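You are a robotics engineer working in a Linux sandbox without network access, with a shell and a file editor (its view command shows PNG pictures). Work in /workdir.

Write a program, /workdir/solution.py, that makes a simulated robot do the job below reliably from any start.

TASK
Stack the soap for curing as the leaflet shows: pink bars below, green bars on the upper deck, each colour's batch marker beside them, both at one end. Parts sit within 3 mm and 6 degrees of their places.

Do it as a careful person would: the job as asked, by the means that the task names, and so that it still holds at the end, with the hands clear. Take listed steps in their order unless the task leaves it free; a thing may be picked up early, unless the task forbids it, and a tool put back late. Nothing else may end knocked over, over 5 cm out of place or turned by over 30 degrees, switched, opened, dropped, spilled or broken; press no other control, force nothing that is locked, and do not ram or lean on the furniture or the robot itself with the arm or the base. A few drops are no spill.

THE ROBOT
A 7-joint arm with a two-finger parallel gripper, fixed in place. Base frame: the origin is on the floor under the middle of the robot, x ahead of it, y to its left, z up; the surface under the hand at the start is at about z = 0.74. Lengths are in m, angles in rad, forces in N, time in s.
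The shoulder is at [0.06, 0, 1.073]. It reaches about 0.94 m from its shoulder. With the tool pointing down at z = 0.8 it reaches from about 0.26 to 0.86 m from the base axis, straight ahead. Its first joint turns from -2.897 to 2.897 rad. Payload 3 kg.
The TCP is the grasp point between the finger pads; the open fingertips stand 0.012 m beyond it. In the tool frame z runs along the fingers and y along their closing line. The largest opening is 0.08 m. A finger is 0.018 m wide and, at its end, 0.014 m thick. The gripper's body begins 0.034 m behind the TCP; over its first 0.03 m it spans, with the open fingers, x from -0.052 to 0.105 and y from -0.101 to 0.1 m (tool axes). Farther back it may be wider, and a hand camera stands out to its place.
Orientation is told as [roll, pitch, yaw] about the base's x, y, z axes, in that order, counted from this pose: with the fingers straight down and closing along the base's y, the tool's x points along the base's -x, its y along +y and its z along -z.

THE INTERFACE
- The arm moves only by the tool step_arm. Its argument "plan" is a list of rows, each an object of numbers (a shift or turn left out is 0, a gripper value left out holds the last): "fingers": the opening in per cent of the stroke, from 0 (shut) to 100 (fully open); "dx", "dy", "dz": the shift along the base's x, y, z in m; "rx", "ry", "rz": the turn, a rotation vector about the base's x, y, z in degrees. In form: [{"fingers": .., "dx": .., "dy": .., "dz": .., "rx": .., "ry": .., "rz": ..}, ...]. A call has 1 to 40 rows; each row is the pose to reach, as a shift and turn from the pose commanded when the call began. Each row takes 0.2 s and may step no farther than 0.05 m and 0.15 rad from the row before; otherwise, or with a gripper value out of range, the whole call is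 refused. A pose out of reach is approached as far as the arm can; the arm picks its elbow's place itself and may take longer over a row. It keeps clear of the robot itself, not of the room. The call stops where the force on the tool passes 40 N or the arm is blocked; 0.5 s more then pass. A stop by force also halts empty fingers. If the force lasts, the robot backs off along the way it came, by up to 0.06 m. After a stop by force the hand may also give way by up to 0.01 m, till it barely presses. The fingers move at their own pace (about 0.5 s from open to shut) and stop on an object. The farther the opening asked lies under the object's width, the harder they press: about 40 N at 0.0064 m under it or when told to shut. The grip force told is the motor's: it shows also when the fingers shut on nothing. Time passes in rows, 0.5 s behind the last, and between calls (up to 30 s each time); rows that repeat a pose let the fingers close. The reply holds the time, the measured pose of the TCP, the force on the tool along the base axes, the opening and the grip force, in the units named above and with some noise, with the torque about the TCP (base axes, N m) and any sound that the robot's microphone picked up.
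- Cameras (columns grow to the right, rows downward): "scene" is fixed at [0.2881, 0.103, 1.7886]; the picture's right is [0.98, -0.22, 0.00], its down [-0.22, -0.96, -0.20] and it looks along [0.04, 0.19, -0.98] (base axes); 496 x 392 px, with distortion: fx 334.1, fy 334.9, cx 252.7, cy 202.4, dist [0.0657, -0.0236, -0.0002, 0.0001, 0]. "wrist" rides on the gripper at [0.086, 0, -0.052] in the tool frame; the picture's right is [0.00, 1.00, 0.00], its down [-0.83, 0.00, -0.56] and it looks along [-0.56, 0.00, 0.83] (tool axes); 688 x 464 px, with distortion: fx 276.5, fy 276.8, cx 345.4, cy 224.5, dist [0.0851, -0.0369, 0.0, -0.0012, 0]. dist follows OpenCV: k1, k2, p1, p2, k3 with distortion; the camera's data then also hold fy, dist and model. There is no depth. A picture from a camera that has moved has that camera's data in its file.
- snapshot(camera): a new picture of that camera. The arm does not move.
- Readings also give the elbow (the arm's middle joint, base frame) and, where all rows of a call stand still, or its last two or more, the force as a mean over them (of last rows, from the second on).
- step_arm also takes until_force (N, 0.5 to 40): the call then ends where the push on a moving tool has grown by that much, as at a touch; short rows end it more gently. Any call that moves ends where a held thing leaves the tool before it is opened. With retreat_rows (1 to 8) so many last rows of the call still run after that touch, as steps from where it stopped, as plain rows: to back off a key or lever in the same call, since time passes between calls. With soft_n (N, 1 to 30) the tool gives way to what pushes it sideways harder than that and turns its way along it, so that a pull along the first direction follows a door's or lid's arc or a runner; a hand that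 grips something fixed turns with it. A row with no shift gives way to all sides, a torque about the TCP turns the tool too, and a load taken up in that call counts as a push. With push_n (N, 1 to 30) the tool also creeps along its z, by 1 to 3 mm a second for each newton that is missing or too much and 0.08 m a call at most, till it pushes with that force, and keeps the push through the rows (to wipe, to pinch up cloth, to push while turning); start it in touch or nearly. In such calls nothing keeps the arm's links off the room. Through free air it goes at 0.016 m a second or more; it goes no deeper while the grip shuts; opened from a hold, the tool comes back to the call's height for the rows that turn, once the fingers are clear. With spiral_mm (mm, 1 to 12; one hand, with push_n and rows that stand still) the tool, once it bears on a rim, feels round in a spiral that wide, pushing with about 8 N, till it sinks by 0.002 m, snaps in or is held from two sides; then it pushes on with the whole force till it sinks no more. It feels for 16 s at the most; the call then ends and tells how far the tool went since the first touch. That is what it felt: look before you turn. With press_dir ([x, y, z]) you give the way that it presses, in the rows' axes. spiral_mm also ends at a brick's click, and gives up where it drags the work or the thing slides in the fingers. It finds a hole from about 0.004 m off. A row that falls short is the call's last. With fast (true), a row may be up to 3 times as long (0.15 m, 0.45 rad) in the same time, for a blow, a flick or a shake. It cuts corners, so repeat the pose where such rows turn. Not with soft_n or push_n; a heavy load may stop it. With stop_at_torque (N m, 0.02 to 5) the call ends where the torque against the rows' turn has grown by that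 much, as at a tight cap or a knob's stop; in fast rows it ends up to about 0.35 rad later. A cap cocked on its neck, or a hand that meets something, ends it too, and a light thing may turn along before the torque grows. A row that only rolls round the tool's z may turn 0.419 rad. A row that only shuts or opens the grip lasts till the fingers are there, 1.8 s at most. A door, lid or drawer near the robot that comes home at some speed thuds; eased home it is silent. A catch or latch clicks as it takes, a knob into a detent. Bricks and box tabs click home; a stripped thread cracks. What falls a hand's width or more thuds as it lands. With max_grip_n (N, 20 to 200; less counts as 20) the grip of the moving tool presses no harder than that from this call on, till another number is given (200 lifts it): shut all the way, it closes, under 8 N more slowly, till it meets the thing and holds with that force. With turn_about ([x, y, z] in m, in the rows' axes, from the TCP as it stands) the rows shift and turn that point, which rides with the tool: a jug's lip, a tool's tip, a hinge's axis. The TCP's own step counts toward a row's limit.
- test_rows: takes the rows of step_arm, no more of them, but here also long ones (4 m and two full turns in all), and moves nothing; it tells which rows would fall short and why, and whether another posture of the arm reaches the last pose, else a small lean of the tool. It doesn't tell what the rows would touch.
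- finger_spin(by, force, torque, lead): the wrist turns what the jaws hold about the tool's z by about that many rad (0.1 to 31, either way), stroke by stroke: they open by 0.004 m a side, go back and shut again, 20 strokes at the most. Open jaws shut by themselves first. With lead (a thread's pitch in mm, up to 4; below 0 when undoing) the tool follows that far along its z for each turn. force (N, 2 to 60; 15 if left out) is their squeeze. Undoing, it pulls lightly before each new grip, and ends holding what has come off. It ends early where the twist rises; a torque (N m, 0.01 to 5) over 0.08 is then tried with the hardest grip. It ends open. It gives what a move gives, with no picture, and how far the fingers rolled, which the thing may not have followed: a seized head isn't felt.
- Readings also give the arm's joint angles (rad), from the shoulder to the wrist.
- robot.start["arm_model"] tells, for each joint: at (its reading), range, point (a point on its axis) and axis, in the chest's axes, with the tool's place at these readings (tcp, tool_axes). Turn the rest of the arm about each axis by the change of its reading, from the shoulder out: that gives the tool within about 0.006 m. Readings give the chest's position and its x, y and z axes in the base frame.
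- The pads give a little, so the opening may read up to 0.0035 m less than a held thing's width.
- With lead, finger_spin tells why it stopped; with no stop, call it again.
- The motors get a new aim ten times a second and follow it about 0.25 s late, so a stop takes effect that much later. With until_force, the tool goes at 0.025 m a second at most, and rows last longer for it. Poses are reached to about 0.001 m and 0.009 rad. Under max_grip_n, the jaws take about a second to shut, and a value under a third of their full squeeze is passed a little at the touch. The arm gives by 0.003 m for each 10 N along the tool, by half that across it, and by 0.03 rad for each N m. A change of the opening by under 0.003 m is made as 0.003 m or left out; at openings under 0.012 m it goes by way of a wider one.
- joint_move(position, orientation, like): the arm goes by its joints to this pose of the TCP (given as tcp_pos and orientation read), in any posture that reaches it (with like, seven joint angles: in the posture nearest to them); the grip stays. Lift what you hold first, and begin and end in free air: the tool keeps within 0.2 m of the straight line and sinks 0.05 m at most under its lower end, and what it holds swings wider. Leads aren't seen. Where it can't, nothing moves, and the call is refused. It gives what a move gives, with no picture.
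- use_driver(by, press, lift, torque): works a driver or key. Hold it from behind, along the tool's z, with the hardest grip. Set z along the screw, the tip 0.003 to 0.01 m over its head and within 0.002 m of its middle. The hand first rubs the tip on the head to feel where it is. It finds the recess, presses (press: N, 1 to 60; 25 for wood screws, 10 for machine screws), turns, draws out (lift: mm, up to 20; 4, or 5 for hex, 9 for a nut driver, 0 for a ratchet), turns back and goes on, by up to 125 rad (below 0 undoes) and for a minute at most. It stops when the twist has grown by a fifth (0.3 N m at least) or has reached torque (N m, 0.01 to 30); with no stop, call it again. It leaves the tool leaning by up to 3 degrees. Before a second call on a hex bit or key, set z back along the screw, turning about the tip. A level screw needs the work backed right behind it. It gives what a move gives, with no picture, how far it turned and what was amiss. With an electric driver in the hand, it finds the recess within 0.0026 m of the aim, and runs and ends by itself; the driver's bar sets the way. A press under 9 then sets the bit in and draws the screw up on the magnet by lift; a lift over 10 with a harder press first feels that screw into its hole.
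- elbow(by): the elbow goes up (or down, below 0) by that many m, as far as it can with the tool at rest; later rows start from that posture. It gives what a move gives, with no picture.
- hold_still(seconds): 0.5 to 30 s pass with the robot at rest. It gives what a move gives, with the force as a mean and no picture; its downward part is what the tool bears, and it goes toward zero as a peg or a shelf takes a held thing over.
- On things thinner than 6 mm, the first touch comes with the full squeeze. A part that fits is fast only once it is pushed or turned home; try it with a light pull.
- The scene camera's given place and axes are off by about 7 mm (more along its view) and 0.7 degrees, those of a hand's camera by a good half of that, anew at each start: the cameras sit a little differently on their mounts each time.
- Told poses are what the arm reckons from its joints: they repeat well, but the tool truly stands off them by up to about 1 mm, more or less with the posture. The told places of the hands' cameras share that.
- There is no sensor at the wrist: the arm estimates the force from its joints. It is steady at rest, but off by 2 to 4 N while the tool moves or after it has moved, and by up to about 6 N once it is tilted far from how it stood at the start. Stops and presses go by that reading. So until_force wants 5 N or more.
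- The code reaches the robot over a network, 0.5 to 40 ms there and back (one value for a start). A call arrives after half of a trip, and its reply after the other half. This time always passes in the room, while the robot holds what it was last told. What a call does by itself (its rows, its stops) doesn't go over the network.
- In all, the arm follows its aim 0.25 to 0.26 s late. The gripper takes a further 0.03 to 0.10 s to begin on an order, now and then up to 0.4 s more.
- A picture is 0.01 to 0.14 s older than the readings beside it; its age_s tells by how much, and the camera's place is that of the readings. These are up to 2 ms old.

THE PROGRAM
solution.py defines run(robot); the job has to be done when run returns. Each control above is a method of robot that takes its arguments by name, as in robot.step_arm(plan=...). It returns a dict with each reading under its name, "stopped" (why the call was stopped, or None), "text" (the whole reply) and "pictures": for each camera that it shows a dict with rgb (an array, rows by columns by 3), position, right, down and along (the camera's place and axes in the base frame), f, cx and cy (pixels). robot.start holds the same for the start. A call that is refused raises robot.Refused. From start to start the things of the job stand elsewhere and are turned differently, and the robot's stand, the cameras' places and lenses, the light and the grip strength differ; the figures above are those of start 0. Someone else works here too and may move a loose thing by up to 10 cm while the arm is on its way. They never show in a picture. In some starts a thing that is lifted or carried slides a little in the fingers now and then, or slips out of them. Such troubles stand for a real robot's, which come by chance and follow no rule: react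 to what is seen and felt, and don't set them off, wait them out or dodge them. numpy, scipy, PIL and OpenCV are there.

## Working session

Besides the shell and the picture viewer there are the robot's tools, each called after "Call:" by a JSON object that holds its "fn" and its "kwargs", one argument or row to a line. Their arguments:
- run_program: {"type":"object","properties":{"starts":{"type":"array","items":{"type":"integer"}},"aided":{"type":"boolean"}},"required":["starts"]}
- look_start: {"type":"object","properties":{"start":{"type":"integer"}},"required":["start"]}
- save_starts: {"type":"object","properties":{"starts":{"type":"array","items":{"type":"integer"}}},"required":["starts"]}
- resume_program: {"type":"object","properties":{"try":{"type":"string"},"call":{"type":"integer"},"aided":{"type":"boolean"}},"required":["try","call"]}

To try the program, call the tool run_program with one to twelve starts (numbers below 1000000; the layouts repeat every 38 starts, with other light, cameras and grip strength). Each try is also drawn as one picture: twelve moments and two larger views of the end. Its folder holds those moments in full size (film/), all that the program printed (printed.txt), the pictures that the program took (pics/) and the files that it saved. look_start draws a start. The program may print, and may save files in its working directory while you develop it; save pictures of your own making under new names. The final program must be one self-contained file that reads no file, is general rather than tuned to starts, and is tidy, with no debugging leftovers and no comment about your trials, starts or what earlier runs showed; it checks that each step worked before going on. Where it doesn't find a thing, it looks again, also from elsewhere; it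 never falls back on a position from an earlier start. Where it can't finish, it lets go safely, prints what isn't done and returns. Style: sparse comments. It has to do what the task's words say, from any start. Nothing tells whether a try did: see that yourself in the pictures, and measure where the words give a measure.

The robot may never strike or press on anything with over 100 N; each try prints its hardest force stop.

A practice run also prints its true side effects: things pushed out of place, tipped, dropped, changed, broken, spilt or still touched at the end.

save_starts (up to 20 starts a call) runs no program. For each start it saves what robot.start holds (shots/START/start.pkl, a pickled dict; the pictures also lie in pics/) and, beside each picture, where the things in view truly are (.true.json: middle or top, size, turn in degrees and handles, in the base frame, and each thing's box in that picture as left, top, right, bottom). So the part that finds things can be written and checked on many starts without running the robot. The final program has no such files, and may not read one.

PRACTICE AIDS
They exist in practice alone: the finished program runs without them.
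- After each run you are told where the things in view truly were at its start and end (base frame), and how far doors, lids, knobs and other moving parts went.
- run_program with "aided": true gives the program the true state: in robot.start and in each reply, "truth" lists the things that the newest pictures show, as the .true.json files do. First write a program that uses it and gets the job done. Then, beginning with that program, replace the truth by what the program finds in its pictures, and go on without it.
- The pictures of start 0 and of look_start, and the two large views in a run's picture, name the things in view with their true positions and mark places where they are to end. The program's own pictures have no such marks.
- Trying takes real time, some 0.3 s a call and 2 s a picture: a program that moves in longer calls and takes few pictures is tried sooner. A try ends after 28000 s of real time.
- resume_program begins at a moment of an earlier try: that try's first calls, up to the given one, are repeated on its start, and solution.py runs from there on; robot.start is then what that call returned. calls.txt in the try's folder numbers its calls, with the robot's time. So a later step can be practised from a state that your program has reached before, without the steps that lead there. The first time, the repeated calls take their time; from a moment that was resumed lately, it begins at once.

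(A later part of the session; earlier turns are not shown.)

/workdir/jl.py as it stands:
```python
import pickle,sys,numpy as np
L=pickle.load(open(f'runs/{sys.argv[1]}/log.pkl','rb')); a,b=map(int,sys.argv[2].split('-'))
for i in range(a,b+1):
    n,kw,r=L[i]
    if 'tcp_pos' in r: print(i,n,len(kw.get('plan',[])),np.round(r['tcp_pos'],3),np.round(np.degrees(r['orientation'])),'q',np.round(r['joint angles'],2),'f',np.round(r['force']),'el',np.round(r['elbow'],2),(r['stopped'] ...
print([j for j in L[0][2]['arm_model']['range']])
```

Call:
{"fn": "run_program", "kwargs": {
  "starts": [386,387,388,389,390,391,392,393,394,395,396,397]
}}

```text
start 386: the program ran to its end; ended at 538 s after 331 calls; force stops 0; side effects: none; picture: runs/041_start386/film.png
truly, at the start (base frame, m): rack base middle [0.504, 0.511, 0.754], turned -50.0 degrees; upper deck middle [0.36, 0.369, 0.749], turned -53.0 degrees; rack post middle [0.366, 0.694, 0.804], turned 45.0 degrees; rack post middle [0.332, 0.728, 0.804], turned 45.0 degrees; rack post middle [0.687, 0.373, 0.804], turned 45.0 degrees; rack post middle [0.721, 0.339, 0.804], turned 45.0 degrees; pink soap bar middle [0.194, 0.5, 0.773], turned 42.0 degrees; pink soap bar middle [0.118, 0.613, 0.773], turned 26.0 degrees; pink soap bar middle [0.542, 0.159, 0.773], turned 38.0 degrees; pink soap bar middle [0.236, 0.652, 0.773], turned 29.0 degrees; pink soap bar middle [0.619, 0.309, 0.773], turned 50.0 degrees; pink soap bar middle [0.703, 0.208, 0.773], turned 52.0 degrees; pink batch marker middle [0.372, 0.822, 0.765], turned -90.0 degrees; green soap bar middle [0.158, 0.567, 0.773], turned 39.0 degrees; green soap bar middle [0.483, 0.194, 0.773], turned 50.0 degrees; green soap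 bar middle [0.605, 0.115, 0.773], turned -90.0 degrees
truly, at the end (base frame, m): rack base middle [0.504, 0.511, 0.754], turned -50.0 degrees; upper deck middle [0.504, 0.511, 0.872], turned -50.0 degrees; rack post middle [0.435, 0.657, 0.815], turned 54.0 degrees; rack post middle [0.373, 0.607, 0.815], turned 24.0 degrees; rack post middle [0.573, 0.364, 0.815], turned 62.0 degrees; pink soap bar middle [0.519, 0.493, 0.793], turned 40.0 degrees; pink soap bar middle [0.43, 0.6, 0.793], turned 40.0 degrees; pink soap bar middle [0.548, 0.458, 0.793], turned 40.0 degrees; pink soap bar middle [0.46, 0.564, 0.793], turned 41.0 degrees; pink soap bar middle [0.578, 0.422, 0.793], turned 40.0 degrees; pink soap bar middle [0.489, 0.529, 0.793], turned 40.0 degrees; green soap bar middle [0.489, 0.529, 0.906], turned 40.0 degrees; green soap bar middle [0.546, 0.459, 0.906], turned 40.0 degrees; green soap bar middle [0.43, 0.6, 0.906], turned -140.0 degrees; green soap bar middle [0.519, 0.493, 0.906], turned 40.0 degrees; green soap bar middle [0.46, 0.564, 0.906], turned -139.0 degrees
[331] ** The stack is complete.
332 calls, 78 pictures, 964 s, cpu 70 s

start 387: the program ran to its end; ended at 446 s after 269 calls; force stops 0; side effects: none; picture: runs/041_start387/film.png
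truly, at the start (base frame, m): rack base middle [0.462, 0.459, 0.754], turned -55.0 degrees; upper deck middle [0.327, 0.346, 0.749], turned -43.0 degrees; rack post middle [0.33, 0.658, 0.804], turned 45.0 degrees; rack post middle [0.296, 0.692, 0.804], turned 45.0 degrees; rack post middle [0.651, 0.337, 0.804], turned 45.0 degrees; rack post middle [0.685, 0.303, 0.804], turned 45.0 degrees; pink soap bar middle [0.175, 0.498, 0.773], turned 39.0 degrees; pink soap bar middle [0.083, 0.567, 0.773], turned 36.0 degrees; pink soap bar middle [0.512, 0.159, 0.773], turned 47.0 degrees; pink soap bar middle [0.223, 0.615, 0.773], turned 41.0 degrees; pink soap bar middle [0.566, 0.264, 0.773], turned 49.0 degrees; pink soap bar middle [0.651, 0.176, 0.773], turned 22.0 degrees; pink batch marker middle [0.295, 0.791, 0.765], turned -63.0 degrees; green soap bar middle [0.12, 0.52, 0.773], turned 41.0 degrees; green soap bar middle [0.461, 0.191, 0.773], turned 47.0 degrees; green soap bar middle [0.546, 0.063, 0.773], turned 169.0 degrees
truly, at the end (base frame, m): rack base middle [0.462, 0.459, 0.754], turned -55.0 degrees; upper deck middle [0.462, 0.459, 0.872], turned -55.0 degrees; rack post middle [0.405, 0.61, 0.815], turned 21.0 degrees; rack post middle [0.34, 0.564, 0.815], turned 54.0 degrees; rack post middle [0.519, 0.307, 0.815], turned 53.0 degrees; pink soap bar middle [0.449, 0.478, 0.793], turned 35.0 degrees; pink soap bar middle [0.423, 0.514, 0.793], turned 36.0 degrees; pink soap bar middle [0.501, 0.402, 0.793], turned 35.0 degrees; pink soap bar middle [0.476, 0.439, 0.793], turned 35.0 degrees; pink soap bar middle [0.396, 0.553, 0.793], turned 35.0 degrees; pink soap bar middle [0.529, 0.364, 0.793], turned 36.0 degrees; green soap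 bar middle [0.501, 0.401, 0.906], turned 35.0 degrees; green soap bar middle [0.528, 0.363, 0.906], turned 35.0 degrees; green soap bar middle [0.476, 0.44, 0.906], turned -143.0 degrees; green soap bar middle [0.448, 0.478, 0.906], turned 35.0 degrees; green soap bar middle [0.423, 0.515, 0.906], turned 37.0 degrees
[269] ** The stack is complete.
270 calls, 68 pictures, 825 s, cpu 55 s

start 388: the program ran to its end; ended at 490 s after 306 calls; force stops 0; side effects: none; picture: runs/041_start388/film.png
truly, at the start (base frame, m): rack base middle [0.438, 0.5, 0.754], turned -38.0 degrees; upper deck middle [0.313, 0.411, 0.749], turned -44.0 degrees; rack post middle [0.295, 0.694, 0.804], turned 45.0 degrees; rack post middle [0.261, 0.728, 0.804], turned 45.0 degrees; rack post middle [0.616, 0.373, 0.804], turned 45.0 degrees; rack post middle [0.65, 0.339, 0.804], turned 45.0 degrees; pink soap bar middle [0.135, 0.521, 0.773], turned 43.0 degrees; pink soap bar middle [0.043, 0.595, 0.773], turned 30.0 degrees; pink soap bar middle [0.463, 0.167, 0.773], turned -135.0 degrees; pink soap bar middle [0.175, 0.633, 0.773], turned 45.0 degrees; pink soap bar middle [0.541, 0.3, 0.773], turned 37.0 degrees; pink soap bar middle [0.58, 0.172, 0.773], turned 51.0 degrees; pink batch marker middle [0.205, 0.792, 0.765], turned 82.0 degrees; green soap bar middle [0.088, 0.555, 0.773], turned 45.0 degrees; green soap bar middle [0.441, 0.21, 0.773], turned 42.0 degrees; green soap bar middle [0.505, 0.091, 0.773], turned -114.0 degrees
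truly, at the end (base frame, m): rack base middle [0.438, 0.5, 0.754], turned -38.0 degrees; upper deck middle [0.438, 0.5, 0.872], turned -38.0 degrees; rack post middle [0.339, 0.629, 0.815], turned 5.0 degrees; rack post middle [0.29, 0.565, 0.815], turned 58.0 degrees; rack post middle [0.536, 0.371, 0.815], turned 94.0 degrees; pink soap bar middle [0.492, 0.457, 0.793], turned 52.0 degrees; pink soap bar middle [0.384, 0.541, 0.793], turned 52.0 degrees; pink soap bar middle [0.347, 0.571, 0.793], turned -128.0 degrees; pink soap bar middle [0.42, 0.515, 0.793], turned 52.0 degrees; pink soap bar middle [0.529, 0.427, 0.793], turned 52.0 degrees; pink soap bar middle [0.457, 0.485, 0.793], turned 52.0 degrees; green soap bar middle [0.385, 0.543, 0.906], turned 53.0 degrees; green soap bar middle [0.457, 0.484, 0.906], turned 52.0 degrees; green soap bar middle [0.491, 0.457, 0.906], turned -129.0 degrees; green soap bar middle [0.346, 0.572, 0.906], turned 52.0 degrees; green soap bar middle [0.419, 0.514, 0.906], turned -128.0 degrees
[306] ** The stack is complete.
307 calls, 71 pictures, 894 s, cpu 57 s

start 389: the program ran to its end; ended at 339 s after 235 calls; force stops 0; side effects: none; picture: runs/041_start389/film.png
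truly, at the start (base frame, m): rack base middle [0.349, 0.525, 0.754], turned -2.0 degrees; upper deck middle [0.352, 0.366, 0.749], turned 2.0 degrees; rack post middle [0.118, 0.599, 0.804], turned 90.0 degrees; rack post middle [0.07, 0.599, 0.804], turned 90.0 degrees; rack post middle [0.572, 0.599, 0.804], turned 90.0 degrees; rack post middle [0.62, 0.599, 0.804], turned 90.0 degrees; pink soap bar middle [0.12, 0.354, 0.773], turned 87.0 degrees; pink soap bar middle [0.003, 0.347, 0.773], turned 91.0 degrees; pink soap bar middle [0.63, 0.339, 0.773], turned 78.0 degrees; pink soap bar middle [0.076, 0.527, 0.773], turned 89.0 degrees; pink soap bar middle [0.565, 0.513, 0.773], turned 83.0 degrees; pink soap bar middle [0.684, 0.481, 0.773], turned 97.0 degrees; pink batch marker middle [0.009, 0.77, 0.765], turned 39.0 degrees; green soap bar middle [0.058, 0.378, 0.773], turned 87.0 degrees; green soap bar middle [0.567, 0.358, 0.773], turned 88.0 degrees; green soap bar middle [0.713, 0.371, 0.773], turned 73.0 degrees
truly, at the end (base frame, m): rack base middle [0.349, 0.525, 0.754], turned -2.0 degrees; upper deck middle [0.352, 0.365, 0.749], turned 2.0 degrees; rack post middle [0.118, 0.599, 0.804], turned 90.0 degrees; rack post middle [0.07, 0.599, 0.804], turned 90.0 degrees; rack post middle [0.51, 0.331, 0.806], turned 98.0 degrees; rack post middle [0.196, 0.319, 0.806], turned 93.0 degrees; pink soap bar middle [0.373, 0.524, 0.793], turned 90.0 degrees; pink soap bar middle [0.326, 0.524, 0.793], turned 88.0 degrees; pink soap bar middle [0.281, 0.527, 0.793], turned 89.0 degrees; pink soap bar middle [0.465, 0.521, 0.793], turned 89.0 degrees; pink soap bar middle [0.234, 0.528, 0.793], turned 88.0 degrees; pink soap bar middle [0.417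, 0.523, 0.793], turned 88.0 degrees; pink batch marker middle [0.505, 0.521, 0.78], turned 89.0 degrees; green soap bar middle [0.058, 0.378, 0.773], turned 87.0 degrees; green soap bar middle [0.567, 0.358, 0.773], turned 88.0 degrees; green soap bar middle [0.713, 0.371, 0.773], turned 73.0 degrees
[159] ** Setback: the arm doesn't get there: out of reach.
[235] ** Stopped: can't find the deck. Not done: 1 x pink bar, 4 x post, 1 x deck, 1 x green marker, 6 x green bar.
236 calls, 63 pictures, 755 s, cpu 66 s

start 390: the program ran to its end; ended at 556 s after 330 calls; force stops 0; side effects: none; picture: runs/041_start390/film.png
truly, at the start (base frame, m): rack base middle [0.721, -0.091, 0.754], turned -95.0 degrees; upper deck middle [0.532, -0.1, 0.749], turned -104.0 degrees; rack post middle [0.749, 0.132, 0.804], turned 0.0 degrees; rack post middle [0.749, 0.18, 0.804], turned 0.0 degrees; rack post middle [0.749, -0.322, 0.804], turned 0.0 degrees; rack post middle [0.749, -0.37, 0.804], turned 0.0 degrees; pink soap bar middle [0.523, 0.119, 0.773], turned -6.0 degrees; pink soap bar middle [0.527, 0.254, 0.773], turned 3.0 degrees; pink soap bar middle [0.491, -0.374, 0.773], turned 1.0 degrees; pink soap bar middle [0.656, 0.18, 0.773], turned 13.0 degrees; pink soap bar middle [0.636, -0.314, 0.773], turned -5.0 degrees; pink soap bar middle [0.637, -0.436, 0.773], turned 149.0 degrees; pink batch marker middle [0.906, 0.259, 0.765], turned -151.0 degrees; green soap bar middle [0.502, 0.178, 0.773], turned 5.0 degrees; green soap bar middle [0.483, -0.316, 0.773], turned 1.0 degrees; green soap bar middle [0.52, -0.435, 0.773], turned 3.0 degrees
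truly, at the end (base frame, m): rack base middle [0.721, -0.091, 0.754], turned -95.0 degrees; upper deck middle [0.721, -0.091, 0.872], turned -94.0 degrees; rack post middle [0.773, 0.062, 0.815], turned -64.0 degrees; rack post middle [0.693, 0.069, 0.815], turned -7.0 degrees; rack post middle [0.748, -0.251, 0.815], turned 24.0 degrees; rack post middle [0.668, -0.244, 0.815], turned -6.0 degrees; pink soap bar middle [0.727, -0.022, 0.793], turned -3.0 degrees; pink soap bar middle [0.719, -0.115, 0.793], turned -4.0 degrees; pink soap bar middle [0.714, -0.16, 0.793], turned -5.0 degrees; pink soap bar middle [0.723, -0.067, 0.793], turned -5.0 degrees; pink soap bar middle [0.73, 0.024, 0.793], turned -5.0 degrees; pink soap bar middle [0.712, -0.207, 0.793], turned 176.0 degrees; pink batch marker middle [0.709, -0.248, 0.78], turned 175.0 degrees; green soap bar middle [0.72, -0.116, 0.906], turned -4.0 degrees; green soap bar middle [0.711, -0.206, 0.906], turned -4.0 degrees; green soap bar middle [0.722, -0.068, 0.906], turned -4.0 degrees
[31] ** Setback: the pink marker has turned in the fingers.
[68] ** Setback: the pink marker doesn't go in.
[330] ** The stack is complete.
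331 calls, 83 pictures, 1013 s, cpu 93 s

start 391: the program ran to its end; ended at 928 s after 539 calls; force stops 0; side effects: none; picture: runs/041_start391/film.png
truly, at the start (base frame, m): rack base middle [0.245, 0.554, 0.754], turned -170.0 degrees; upper deck middle [0.24, 0.373, 0.749], turned 7.0 degrees; rack post middle [0.018, 0.599, 0.804], turned 90.0 degrees; rack post middle [-0.03, 0.599, 0.804], turned 90.0 degrees; rack post middle [0.472, 0.599, 0.804], turned 90.0 degrees; rack post middle [0.52, 0.599, 0.804], turned 90.0 degrees; pink soap bar middle [0.026, 0.393, 0.773], turned 80.0 degrees; pink soap bar middle [-0.088, 0.345, 0.773], turned 95.0 degrees; pink soap bar middle [0.513, 0.346, 0.773], turned 82.0 degrees; pink soap bar middle [-0.028, 0.479, 0.773], turned 91.0 degrees; pink soap bar middle [0.472, 0.492, 0.773], turned 84.0 degrees; pink soap bar middle [0.59, 0.524, 0.773], turned 138.0 degrees; pink batch marker middle [-0.014, 0.786, 0.765], turned -101.0 degrees; green soap bar middle [-0.031, 0.338, 0.773], turned 79.0 degrees; green soap bar middle [0.457, 0.388, 0.773], turned 92.0 degrees; green soap bar middle [0.581, 0.354, 0.773], turned 106.0 degrees
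truly, at the end (base frame, m): rack base middle [0.245, 0.554, 0.754], turned -170.0 degrees; upper deck middle [0.245, 0.555, 0.872], turned 10.0 degrees; rack post middle [0.083, 0.566, 0.815], turned 61.0 degrees; rack post middle [0.097, 0.488, 0.815], turned 76.0 degrees; rack post middle [0.406, 0.541, 0.815], turned 97.0 degrees; pink soap bar middle [0.268, 0.558, 0.793], turned 101.0 degrees; pink soap bar middle [0.178, 0.542, 0.793], turned 100.0 degrees; pink soap bar middle [0.313, 0.566, 0.793], turned 100.0 degrees; pink soap bar middle [0.222, 0.551, 0.793], turned 100.0 degrees; pink soap bar middle [0.131, 0.535, 0.793], turned 100.0 degrees; pink soap bar middle [0.359, 0.573, 0.793], turned 99.0 degrees; green soap bar middle [0.179, 0.543, 0.906], turned 100.0 degrees; green soap bar middle [0.359, 0.575, 0.906], turned 101.0 degrees; green soap bar middle [0.131, 0.534, 0.906], turned 100.0 degrees; green soap bar middle [0.221, 0.55, 0.906], turned 100.0 degrees; green soap bar middle [0.269, 0.559, 0.906], turned 100.0 degrees
[57] ** Setback: something new is in the way.
[78] ** Setback: something new is in the way.
[114] ** Setback: something new is in the way.
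[134] ** Setback: something new is in the way.
[187] ** STOP stopped in row 1: the held thing left the tool; the commanded pose is now the measured one
[187] ** Setback: the pink bar slipped out.
[226] ** STOP stopped in row 4: the held thing left the tool; the commanded pose is now the measured one
[226] ** Setback: the pink bar slipped out.
[475] ** STOP stopped in row 20: the held thing left the tool; the commanded pose is now the measured one
[475] ** Setback: the green bar slipped out.
[539] ** The stack is complete.
540 calls, 156 pictures, 1722 s, cpu 158 s

start 392: the program ran to its end; ended at 560 s after 333 calls; force stops 0; side effects: none; picture: runs/041_start392/film.png
truly, at the start (base frame, m): rack base middle [0.428, 0.444, 0.754], turned -43.0 degrees; upper deck middle [0.335, 0.322, 0.749], turned -47.0 degrees; rack post middle [0.33, 0.658, 0.804], turned 45.0 degrees; rack post middle [0.296, 0.692, 0.804], turned 45.0 degrees; rack post middle [0.651, 0.337, 0.804], turned 45.0 degrees; rack post middle [0.685, 0.303, 0.804], turned 45.0 degrees; pink soap bar middle [0.168, 0.447, 0.773], turned 45.0 degrees; pink soap bar middle [0.038, 0.561, 0.773], turned 43.0 degrees; pink soap bar middle [0.492, 0.114, 0.773], turned 31.0 degrees; pink soap bar middle [0.206, 0.627, 0.773], turned -66.0 degrees; pink soap bar middle [0.572, 0.29, 0.773], turned 48.0 degrees; pink soap bar middle [0.648, 0.184, 0.773], turned 52.0 degrees; pink batch marker middle [0.283, 0.751, 0.765], turned 37.0 degrees; green soap bar middle [0.142, 0.546, 0.773], turned 67.0 degrees; green soap bar middle [0.479, 0.177, 0.773], turned 43.0 degrees; green soap bar middle [0.571, 0.105, 0.773], turned 47.0 degrees
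truly, at the end (base frame, m): rack base middle [0.428, 0.444, 0.754], turned -43.0 degrees; upper deck middle [0.428, 0.445, 0.872], turned -43.0 degrees; rack post middle [0.34, 0.58, 0.815], turned 36.0 degrees; rack post middle [0.285, 0.522, 0.815], turned 64.0 degrees; rack post middle [0.516, 0.308, 0.815], turned 55.0 degrees; pink soap bar middle [0.445, 0.428, 0.793], turned 49.0 degrees; pink soap bar middle [0.378, 0.49, 0.793], turned 47.0 degrees; pink soap bar middle [0.478, 0.396, 0.793], turned 47.0 degrees; pink soap bar middle [0.411, 0.459, 0.793], turned -133.0 degrees; pink soap bar middle [0.343, 0.522, 0.793], turned 47.0 degrees; pink soap bar middle [0.514, 0.366, 0.793], turned 47.0 degrees; green soap bar middle [0.378, 0.491, 0.906], turned 45.0 degrees; green soap bar middle [0.513, 0.364, 0.906], turned 47.0 degrees; green soap bar middle [0.478, 0.398, 0.906], turned 47.0 degrees; green soap bar middle [0.343, 0.523, 0.906], turned 47.0 degrees; green soap bar middle [0.411, 0.461, 0.906], turned 48.0 degrees
[107] ** STOP stopped in row 2: the held thing left the tool; the commanded pose is now the measured one
[107] ** Setback: the pink bar slipped out.
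[333] ** The stack is complete.
334 calls, 87 pictures, 1038 s, cpu 74 s

start 393: the program ran to its end; ended at 496 s after 301 calls; force stops 0; side effects: none; picture: runs/041_start393/film.png
truly, at the start (base frame, m): rack base middle [0.485, 0.369, 0.754], turned -41.0 degrees; upper deck middle [0.332, 0.213, 0.749], turned 137.0 degrees; rack post middle [0.366, 0.552, 0.804], turned 45.0 degrees; rack post middle [0.332, 0.586, 0.804], turned 45.0 degrees; rack post middle [0.687, 0.231, 0.804], turned 45.0 degrees; rack post middle [0.721, 0.197, 0.804], turned 45.0 degrees; pink soap bar middle [0.196, 0.372, 0.773], turned 50.0 degrees; pink soap bar middle [0.097, 0.451, 0.773], turned -160.0 degrees; pink soap bar middle [0.552, 0.006, 0.773], turned 44.0 degrees; pink soap bar middle [0.27, 0.515, 0.773], turned 44.0 degrees; pink soap bar middle [0.488, 0.216, 0.773], turned -39.0 degrees; pink soap bar middle [0.691, 0.076, 0.773], turned 59.0 degrees; pink batch marker middle [0.262, 0.626, 0.765], turned -77.0 degrees; green soap bar middle [0.181, 0.428, 0.773], turned 49.0 degrees; green soap bar middle [0.577, 0.107, 0.773], turned 42.0 degrees; green soap bar middle [0.595, -0.031, 0.773], turned 36.0 degrees
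truly, at the end (base frame, m): rack base middle [0.485, 0.369, 0.754], turned -41.0 degrees; upper deck middle [0.486, 0.369, 0.872], turned 139.0 degrees; rack post middle [0.393, 0.502, 0.815], turned -5.0 degrees; rack post middle [0.34, 0.441, 0.815], turned 36.0 degrees; rack post middle [0.63, 0.296, 0.815], turned 58.0 degrees; rack post middle [0.577, 0.235, 0.815], turned 60.0 degrees; pink soap bar middle [0.398, 0.443, 0.793], turned 49.0 degrees; pink soap bar middle [0.434, 0.414, 0.793], turned -129.0 degrees; pink soap bar middle [0.537, 0.322, 0.793], turned 49.0 degrees; pink soap bar middle [0.468, 0.384, 0.793], turned 49.0 degrees; pink soap bar middle [0.572, 0.292, 0.793], turned 50.0 degrees; pink soap bar middle [0.504, 0.352, 0.793], turned 49.0 degrees; pink batch marker middle [0.604, 0.267, 0.78], turned -131.0 degrees; green soap bar middle [0.505, 0.353, 0.906], turned 49.0 degrees; green soap bar middle [0.573, 0.291, 0.906], turned 49.0 degrees; green soap bar middle [0.538, 0.323, 0.906], turned 49.0 degrees
[172] ** Setback: the hand met something on its way down to the deck.
[301] ** The stack is complete.
302 calls, 77 pictures, 897 s, cpu 60 s

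start 394: the program ran to its end; ended at 662 s after 400 calls; force stops 0; side effects: none; picture: runs/041_start394/film.png
truly, at the start (base frame, m): rack base middle [0.52, 0.31, 0.754], turned -52.0 degrees; upper deck middle [0.382, 0.194, 0.749], turned 130.0 degrees; rack post middle [0.401, 0.517, 0.804], turned 45.0 degrees; rack post middle [0.367, 0.551, 0.804], turned 45.0 degrees; rack post middle [0.722, 0.196, 0.804], turned 45.0 degrees; rack post middle [0.756, 0.162, 0.804], turned 45.0 degrees; pink soap bar middle [0.224, 0.337, 0.773], turned 48.0 degrees; pink soap bar middle [0.154, 0.449, 0.773], turned 62.0 degrees; pink soap bar middle [0.585, -0.008, 0.773], turned -148.0 degrees; pink soap bar middle [0.281, 0.479, 0.773], turned 45.0 degrees; pink soap bar middle [0.65, 0.138, 0.773], turned 37.0 degrees; pink soap bar middle [0.741, 0.042, 0.773], turned 152.0 degrees; pink batch marker middle [0.448, 0.669, 0.765], turned -113.0 degrees; green soap bar middle [0.209, 0.395, 0.773], turned 54.0 degrees; green soap bar middle [0.532, 0.024, 0.773], turned 51.0 degrees; green soap bar middle [0.632, -0.051, 0.773], turned 44.0 degrees
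truly, at the end (base frame, m): rack base middle [0.52, 0.31, 0.754], turned -52.0 degrees; upper deck middle [0.52, 0.311, 0.872], turned 128.0 degrees; rack post middle [0.454, 0.459, 0.815], turned -4.0 degrees; rack post middle [0.391, 0.409, 0.815], turned 23.0 degrees; rack post middle [0.585, 0.162, 0.815], turned 55.0 degrees; pink soap bar middle [0.504, 0.328, 0.793], turned 38.0 degrees; pink soap bar middle [0.533, 0.292, 0.793], turned 40.0 degrees; pink soap bar middle [0.478, 0.363, 0.793], turned -141.0 degrees; pink soap bar middle [0.562, 0.256, 0.793], turned 38.0 degrees; pink soap bar middle [0.449, 0.401, 0.793], turned 38.0 degrees; pink soap bar middle [0.591, 0.219, 0.793], turned -142.0 degrees; green soap bar middle [0.504, 0.329, 0.906], turned 38.0 degrees; green soap bar middle [0.534, 0.292, 0.906], turned 40.0 degrees; green soap bar middle [0.561, 0.256, 0.906], turned 38.0 degrees; green soap bar middle [0.447, 0.401, 0.906], turned 38.0 degrees; green soap bar middle [0.478, 0.365, 0.906], turned 40.0 degrees
[190] ** STOP stopped in row 6: the held thing left the tool; the commanded pose is now the measured one
[190] ** Setback: the deck slipped out.
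[267] ** STOP stopped in row 11: the held thing left the tool; the commanded pose is now the measured one
[267] ** Setback: the green bar slipped out.
[400] ** The stack is complete.
401 calls, 105 pictures, 1141 s, cpu 82 s

start 395: the program ran to its end; ended at 704 s after 435 calls; force stops 0; side effects: none; picture: runs/041_start395/film.png
truly, at the start (base frame, m): rack base middle [0.399, 0.495, 0.754], turned -45.0 degrees; upper deck middle [0.3, 0.378, 0.749], turned -45.0 degrees; rack post middle [0.295, 0.694, 0.804], turned 45.0 degrees; rack post middle [0.261, 0.728, 0.804], turned 45.0 degrees; rack post middle [0.616, 0.373, 0.804], turned 45.0 degrees; rack post middle [0.65, 0.339, 0.804], turned 45.0 degrees; pink soap bar middle [0.115, 0.497, 0.773], turned 24.0 degrees; pink soap bar middle [0.049, 0.605, 0.773], turned -121.0 degrees; pink soap bar middle [0.486, 0.167, 0.773], turned -147.0 degrees; pink soap bar middle [0.194, 0.651, 0.773], turned 46.0 degrees; pink soap bar middle [0.53, 0.312, 0.773], turned 27.0 degrees; pink soap bar middle [0.641, 0.225, 0.773], turned 160.0 degrees; pink batch marker middle [0.214, 0.807, 0.765], turned -74.0 degrees; green soap bar middle [0.094, 0.568, 0.773], turned 42.0 degrees; green soap bar middle [0.34, 0.202, 0.773], turned -39.0 degrees; green soap bar middle [0.553, 0.15, 0.773], turned -144.0 degrees
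truly, at the end (base frame, m): rack base middle [0.399, 0.495, 0.754], turned -45.0 degrees; upper deck middle [0.398, 0.495, 0.872], turned -45.0 degrees; rack post middle [0.316, 0.634, 0.815], turned 25.0 degrees; rack post middle [0.258, 0.577, 0.815], turned 34.0 degrees; rack post middle [0.481, 0.356, 0.815], turned 56.0 degrees; pink soap bar middle [0.415, 0.478, 0.793], turned 47.0 degrees; pink soap bar middle [0.35, 0.542, 0.793], turned -134.0 degrees; pink soap bar middle [0.481, 0.412, 0.793], turned -135.0 degrees; pink soap bar middle [0.382, 0.512, 0.793], turned 45.0 degrees; pink soap bar middle [0.316, 0.577, 0.793], turned 45.0 degrees; pink soap bar middle [0.446, 0.446, 0.793], turned -135.0 degrees; green soap bar middle [0.35, 0.544, 0.906], turned 47.0 degrees; green soap bar middle [0.447, 0.448, 0.906], turned 46.0 degrees; green soap bar middle [0.416, 0.478, 0.906], turned -135.0 degrees; green soap bar middle [0.48, 0.413, 0.906], turned 46.0 degrees; green soap bar middle [0.381, 0.512, 0.906], turned -135.0 degrees
[32] ** Setback: something new is in the way.
[52] ** Setback: something new is in the way.
[79] ** Setback: something new is in the way.
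[101] ** Setback: something new is in the way.
[182] ** STOP stopped in row 2: the held thing left the tool; the commanded pose is now the measured one
[182] ** Setback: the pink bar slipped out.
[435] ** The stack is complete.
436 calls, 123 pictures, 1280 s, cpu 83 s

start 396: the program ran to its end; ended at 536 s after 326 calls; force stops 0; side effects: none; picture: runs/041_start396/film.png
truly, at the start (base frame, m): rack base middle [0.693, -0.047, 0.754], turned -93.0 degrees; upper deck middle [0.537, -0.052, 0.749], turned -85.0 degrees; rack post middle [0.749, 0.182, 0.804], turned 0.0 degrees; rack post middle [0.749, 0.23, 0.804], turned 0.0 degrees; rack post middle [0.749, -0.272, 0.804], turned 0.0 degrees; rack post middle [0.749, -0.32, 0.804], turned 0.0 degrees; pink soap bar middle [0.516, 0.158, 0.773], turned -2.0 degrees; pink soap bar middle [0.526, 0.291, 0.773], turned 13.0 degrees; pink soap bar middle [0.507, -0.343, 0.773], turned -4.0 degrees; pink soap bar middle [0.646, 0.231, 0.773], turned 9.0 degrees; pink soap bar middle [0.649, -0.259, 0.773], turned 3.0 degrees; pink soap bar middle [0.634, -0.387, 0.773], turned -17.0 degrees; pink batch marker middle [0.911, 0.229, 0.765], turned 150.0 degrees; green soap bar middle [0.539, 0.227, 0.773], turned 10.0 degrees; green soap bar middle [0.518, -0.286, 0.773], turned 1.0 degrees; green soap bar middle [0.482, -0.399, 0.773], turned -175.0 degrees
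truly, at the end (base frame, m): rack base middle [0.693, -0.047, 0.754], turned -93.0 degrees; upper deck middle [0.693, -0.046, 0.872], turned -93.0 degrees; rack post middle [0.74, 0.108, 0.815], turned -33.0 degrees; rack post middle [0.66, 0.112, 0.815], turned -31.0 degrees; rack post middle [0.646, -0.201, 0.815], turned 0.0 degrees; pink soap bar middle [0.692, -0.071, 0.793], turned -2.0 degrees; pink soap bar middle [0.698, 0.021, 0.793], turned -3.0 degrees; pink soap bar middle [0.695, -0.023, 0.793], turned -3.0 degrees; pink soap bar middle [0.698, 0.068, 0.793], turned -3.0 degrees; pink soap bar middle [0.688, -0.163, 0.793], turned -2.0 degrees; pink soap bar middle [0.69, -0.115, 0.793], turned -3.0 degrees; green soap bar middle [0.697, 0.022, 0.906], turned -1.0 degrees; green soap bar middle [0.688, -0.162, 0.906], turned -3.0 degrees; green soap bar middle [0.693, -0.07, 0.906], turned 179.0 degrees; green soap bar middle [0.694, -0.023, 0.906], turned -3.0 degrees; green soap bar middle [0.69, -0.115, 0.906], turned -3.0 degrees
[326] ** The stack is complete.
327 calls, 80 pictures, 970 s, cpu 69 s

start 397: the program ran to its end; ended at 630 s after 376 calls; force stops 0; side effects: none; picture: runs/041_start397/film.png
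truly, at the start (base frame, m): rack base middle [0.6, -0.01, 0.754], turned -97.0 degrees; upper deck middle [0.407, 0.0, 0.749], turned -89.0 degrees; rack post middle [0.649, 0.232, 0.804], turned 0.0 degrees; rack post middle [0.649, 0.28, 0.804], turned 0.0 degrees; rack post middle [0.649, -0.222, 0.804], turned 0.0 degrees; rack post middle [0.649, -0.27, 0.804], turned 0.0 degrees; pink soap bar middle [0.417, 0.249, 0.773], turned -8.0 degrees; pink soap bar middle [0.414, 0.325, 0.773], turned 12.0 degrees; pink soap bar middle [0.419, -0.262, 0.773], turned 9.0 degrees; pink soap bar middle [0.532, 0.281, 0.773], turned 9.0 degrees; pink soap bar middle [0.53, -0.224, 0.773], turned 4.0 degrees; pink soap bar middle [0.573, -0.344, 0.773], turned 113.0 degrees; pink batch marker middle [0.669, 0.357, 0.765], turned -40.0 degrees; green soap bar middle [0.337, 0.236, 0.773], turned -86.0 degrees; green soap bar middle [0.421, -0.213, 0.773], turned 1.0 degrees; green soap bar middle [0.387, -0.342, 0.773], turned 64.0 degrees
truly, at the end (base frame, m): rack base middle [0.6, -0.01, 0.754], turned -97.0 degrees; upper deck middle [0.601, -0.01, 0.872], turned -97.0 degrees; rack post middle [0.66, 0.14, 0.815], turned -37.0 degrees; rack post middle [0.579, 0.15, 0.815], turned -11.0 degrees; rack post middle [0.541, -0.161, 0.815], turned 17.0 degrees; pink soap bar middle [0.598, -0.035, 0.793], turned -7.0 degrees; pink soap bar middle [0.608, 0.057, 0.793], turned -7.0 degrees; pink soap bar middle [0.603, 0.012, 0.793], turned -7.0 degrees; pink soap bar middle [0.592, -0.079, 0.793], turned -7.0 degrees; pink soap bar middle [0.615, 0.104, 0.793], turned -7.0 degrees; pink soap bar middle [0.586, -0.126, 0.793], turned 173.0 degrees; green soap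 bar middle [0.61, 0.058, 0.906], turned 175.0 degrees; green soap bar middle [0.586, -0.126, 0.906], turned -7.0 degrees; green soap bar middle [0.592, -0.078, 0.906], turned 173.0 degrees; green soap bar middle [0.603, 0.013, 0.906], turned -7.0 degrees; green soap bar middle [0.597, -0.035, 0.906], turned -7.0 degrees
[82] ** STOP stopped in row 1: the held thing left the tool; the commanded pose is now the measured one
[82] ** Setback: the pink bar slipped out.
[162] ** STOP stopped in row 7: the held thing left the tool; the commanded pose is now the measured one
[162] ** Setback: the green bar slipped out.
[376] ** The stack is complete.
377 calls, 97 pictures, 1143 s, cpu 82 s
```

```bash
cd /workdir; grep -v "offer" runs/041_start389/log.txt | awk -F'[][]' '$2>=135' | cut -c1-170 | head -120; grep "offer deck" runs/041_start389/log.txt | head -20; python jl.py 041_start389 152-162
```

```text
[136] put post sup=0.86 d=(-1.0 -0.7 0.0) r=(0.0 0.0 -0.4)
[136] MOVE post cost=0.46 to=deck
[136] travel None rows=10 top=909.00
[138] locate post kept=0.39 best=0.90 moved=1.1mm/0.9°
[140] grip post width=17.30 off=(0.6 -0.6 0.1) r=(0.1 0.0 0.1) lean=15.00 at=(0.0 0.0 95.0)
[141] travel post rows=24 top=885.30
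[144] load post first=0.65 sup=0.67 gain=5.06 d=(-0.0 0.0 0.0) r=(0.0 0.0 -0.0) n=128
[144] locate deck kept=0.79 best=0.78 moved=0.7mm/0.1°
[146] down post off=(-4.7 -0.1 -16.5) r=(-0.1 -0.0 0.0) touched=True short=0.40 f=(1.0 -0.8 -0.5)
[149] put post sup=0.85 d=(-0.7 -0.1 0.0) r=(0.0 0.0 1.4)
[149] MOVE green marker cost=6.25 to=holder
[150] travel None rows=32 top=915.70
[154] locate green marker kept=0.42 best=0.84 moved=1.1mm/0.0°
[156] grip green marker width=11.50 off=(0.4 0.1 -0.2) r=(-0.1 0.1 0.1) lean=35.79 at=(0.0 0.0 43.0)
[157] travel green marker rows=31 top=866.19
[159] ** Setback: the arm doesn't get there: out of reach.
[184] stock base sup=0.71 fill=0.92 seen=3.25 moved=0.5mm/0.1°
[184] stock deck sup=0.64 fill=0.62 seen=2.30 moved=0.1mm/0.1°
[184] stock post sup=0.84 fill=0.86 seen=8.00 moved=0.4mm/0.3°
[184] stock post sup=0.85 fill=0.84 seen=8.00 moved=0.3mm/6.4°
[184] stock post sup=0.00 fill=0.00 seen=0.00 moved=0.0mm/0.0°
[184] stock pink bar sup=0.00 fill=0.00 seen=0.00 moved=0.0mm/0.0°
[184] stock pink bar sup=0.78 fill=1.00 seen=0.27 moved=6.1mm/5.6°
[184] stock pink bar sup=0.80 fill=0.92 seen=7.57 moved=0.6mm/1.4°
[184] stock pink bar sup=0.00 fill=0.00 seen=0.00 moved=0.0mm/0.0°
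[184] stock pink bar sup=0.00 fill=0.00 seen=0.00 moved=0.0mm/0.0°
[184] stock post sup=0.00 fill=0.00 seen=0.00 moved=0.0mm/0.0°
[184] stock pink bar sup=0.00 fill=0.00 seen=0.00 moved=0.0mm/0.0°
[184] stock green bar sup=0.00 fill=1.00 seen=0.02 moved=0.0mm/0.0°
[184] stock green bar sup=0.87 fill=1.00 seen=8.00 moved=0.5mm/0.1°
[184] stock green bar sup=0.00 fill=0.00 seen=0.00 moved=0.0mm/0.0°
[184] stock green bar sup=0.00 fill=0.00 seen=0.00 moved=0.0mm/0.0°
[184] stock green bar sup=0.00 fill=0.00 seen=0.00 moved=0.0mm/0.0°
[184] stock holder sup=0.86 fill=0.74 seen=5.42 moved=0.8mm/0.4°
[184] stock holder sup=0.00 fill=0.00 seen=0.00 moved=0.0mm/0.0°
[184] stock green bar sup=0.00 fill=0.00 seen=0.00 moved=0.0mm/0.0°
[184] stock pink marker sup=0.00 fill=0.00 seen=0.00 moved=0.0mm/0.0°
[206] stock base sup=0.74 fill=0.92 seen=2.85 moved=0.5mm/0.1°
[206] stock post sup=0.85 fill=0.85 seen=7.00 moved=0.0mm/0.2°
[206] stock post sup=0.87 fill=0.84 seen=7.00 moved=0.2mm/8.9°
[206] stock post sup=0.00 fill=0.00 seen=0.00 moved=0.0mm/0.0°
[206] stock pink bar sup=0.00 fill=0.00 seen=0.00 moved=0.0mm/0.0°
[206] stock pink bar sup=0.87 fill=1.00 seen=0.23 moved=2.7mm/0.5°
[206] stock pink bar sup=0.81 fill=0.92 seen=6.63 moved=0.6mm/1.5°
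[206] stock pink bar sup=0.00 fill=0.00 seen=0.00 moved=0.0mm/0.0°
[206] stock pink bar sup=0.00 fill=0.00 seen=0.00 moved=0.0mm/0.0°
[206] stock post sup=0.00 fill=0.00 seen=0.00 moved=0.0mm/0.0°
[206] stock pink bar sup=0.00 fill=0.00 seen=0.00 moved=9.1mm/5.2°
[206] stock green bar sup=0.00 fill=1.00 seen=0.03 moved=0.0mm/0.0°
[206] stock green bar sup=0.86 fill=1.00 seen=7.00 moved=0.1mm/0.0°
[206] stock green bar sup=0.00 fill=0.00 seen=0.00 moved=0.0mm/0.0°
[206] stock green bar sup=0.00 fill=0.00 seen=0.00 moved=0.0mm/0.0°
[206] stock green bar sup=0.00 fill=0.00 seen=0.00 moved=0.0mm/0.0°
[206] stock holder sup=0.89 fill=0.74 seen=4.71 moved=0.1mm/0.0°
[206] stock holder sup=0.00 fill=0.00 seen=0.00 moved=0.0mm/0.0°
[206] stock green bar sup=0.00 fill=0.00 seen=0.00 moved=0.0mm/0.0°
[206] stock pink marker sup=0.00 fill=0.00 seen=0.00 moved=0.0mm/0.0°
[230] stock base sup=0.73 fill=0.93 seen=3.25 moved=0.5mm/0.1°
[230] stock post sup=0.85 fill=0.86 seen=8.00 moved=0.0mm/0.7°
[230] stock post sup=0.87 fill=0.83 seen=8.00 moved=0.1mm/3.8°
[230] stock post sup=0.00 fill=0.00 seen=0.00 moved=0.0mm/0.0°
[230] stock pink bar sup=0.00 fill=0.00 seen=0.00 moved=0.0mm/0.0°
[230] stock pink bar sup=0.86 fill=1.00 seen=0.27 moved=0.3mm/0.4°
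[230] stock pink bar sup=0.82 fill=0.92 seen=7.57 moved=0.6mm/1.5°
[230] stock pink bar sup=0.00 fill=0.00 seen=0.00 moved=0.0mm/0.0°
[230] stock pink bar sup=0.00 fill=0.00 seen=0.00 moved=0.0mm/0.0°
[230] stock post sup=0.00 fill=0.00 seen=0.00 moved=0.0mm/0.0°
[230] stock pink bar sup=0.01 fill=0.00 seen=0.00 moved=8.2mm/5.2°
[230] stock green bar sup=0.00 fill=1.00 seen=0.03 moved=0.0mm/0.0°
[230] stock green bar sup=0.86 fill=1.00 seen=8.00 moved=0.0mm/0.0°
[230] stock green bar sup=0.00 fill=0.00 seen=0.00 moved=0.0mm/0.0°
[230] stock green bar sup=0.00 fill=0.00 seen=0.00 moved=0.0mm/0.0°
[230] stock green bar sup=0.00 fill=0.00 seen=0.00 moved=0.0mm/0.0°
[230] stock holder sup=0.89 fill=0.74 seen=5.39 moved=0.0mm/0.0°
[230] stock holder sup=0.00 fill=0.00 seen=0.00 moved=0.0mm/0.0°
[230] stock green bar sup=0.00 fill=0.00 seen=0.00 moved=0.0mm/0.0°
[230] stock pink marker sup=0.00 fill=0.00 seen=0.00 moved=0.0mm/0.0°
[231] travel green marker rows=12 top=873.67
[235] ** Stopped: can't find the deck. Not done: 1 x pink bar, 4 x post, 1 x deck, 1 x green marker, 6 x green bar.
[206] offer deck at=(255.1 450.8 893.2) z=(0.7 -0.6 0.3) score=0 sup=0.27 fill=0.72 seen=1.35
[206] offer deck at=(255.1 450.8 893.2) z=(0.7 -0.6 0.3) score=0 sup=0.27 fill=0.72 seen=1.35
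152 step_arm 12 [0.673 0.641 0.836] [  10.   35. -114.] q [ 0.55  1.35  0.51  0.82 -0.71  0.46 -3.17] f [ 3. -1.  0.] el [0.31 0.2  1.07]  
153 elbow 0 [0.673 0.642 0.835] [  10.   34. -114.] q [ 0.61  1.32  0.39  0.83 -0.54  0.43 -3.23] f [ 2.  0. -2.] el [0.31 0.21 1.08]  
155 step_arm 4 [0.679 0.639 0.782] [  10.   34. -114.] q [ 0.67  1.57  0.41  0.48 -0.48  0.5  -3.35] f [ 0.  1. -0.] el [0.29 0.22 1.  ]  
156 step_arm 1 [0.679 0.639 0.783] [  10.   34. -114.] q [ 0.67  1.57  0.41  0.48 -0.48  0.5  -3.34] f [0. 1. 0.] el [0.29 0.22 1.  ]  
157 step_arm 2 [0.676 0.641 0.807] [  10.   34. -114.] q [ 0.62  1.42  0.4   0.71 -0.53  0.45 -3.26] f [ 1. -1. -1.] el [0.3  0.21 1.04]  
158 step_arm 20 [0.179 0.58  0.866] [   0.   35. -120.] q [ 2.07  0.54 -0.76  2.36 -0.5  -0.23 -2.17] f [ 1.  1. -2.] el [0.01 0.21 1.31]  
159 step_arm 11 [0.073 0.538 0.829] [  -0.   35. -120.] q [ 2.07  0.54 -0.24  2.4   1.   -0.38 -3.34] f [ 2. -2.  1.] el [-0.03  0.21  1.3 ]  
160 step_arm 3 [0.072 0.538 0.856] [  -0.   35. -120.] q [ 2.11  0.48 -0.27  2.36  1.27 -0.34 -3.61] f [ 1. -1.  1.] el [-0.03  0.2   1.32]  
161 elbow 0 [0.072 0.538 0.856] [  -0.   35. -120.] q [ 2.11  0.48 -0.26  2.36  1.27 -0.34 -3.61] f [ 0. -1.  1.] el [-0.03  0.2   1.32]  
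162 step_arm 20 [0.073 0.538 0.857] [  -0.   35. -120.] q [ 2.12  0.48 -0.27  2.35  1.28 -0.34 -3.62] f [ 1. -2.  0.] el [-0.03  0.2   1.32]  
[[-2.86234, 2.86234], [-1.72788, 1.72788], [-2.86234, 2.86234], [0.10472, 3.03687], [-2.86234, 2.86234], [-0.57596, 3.12414], [-3.64774, 2.07694]]
```

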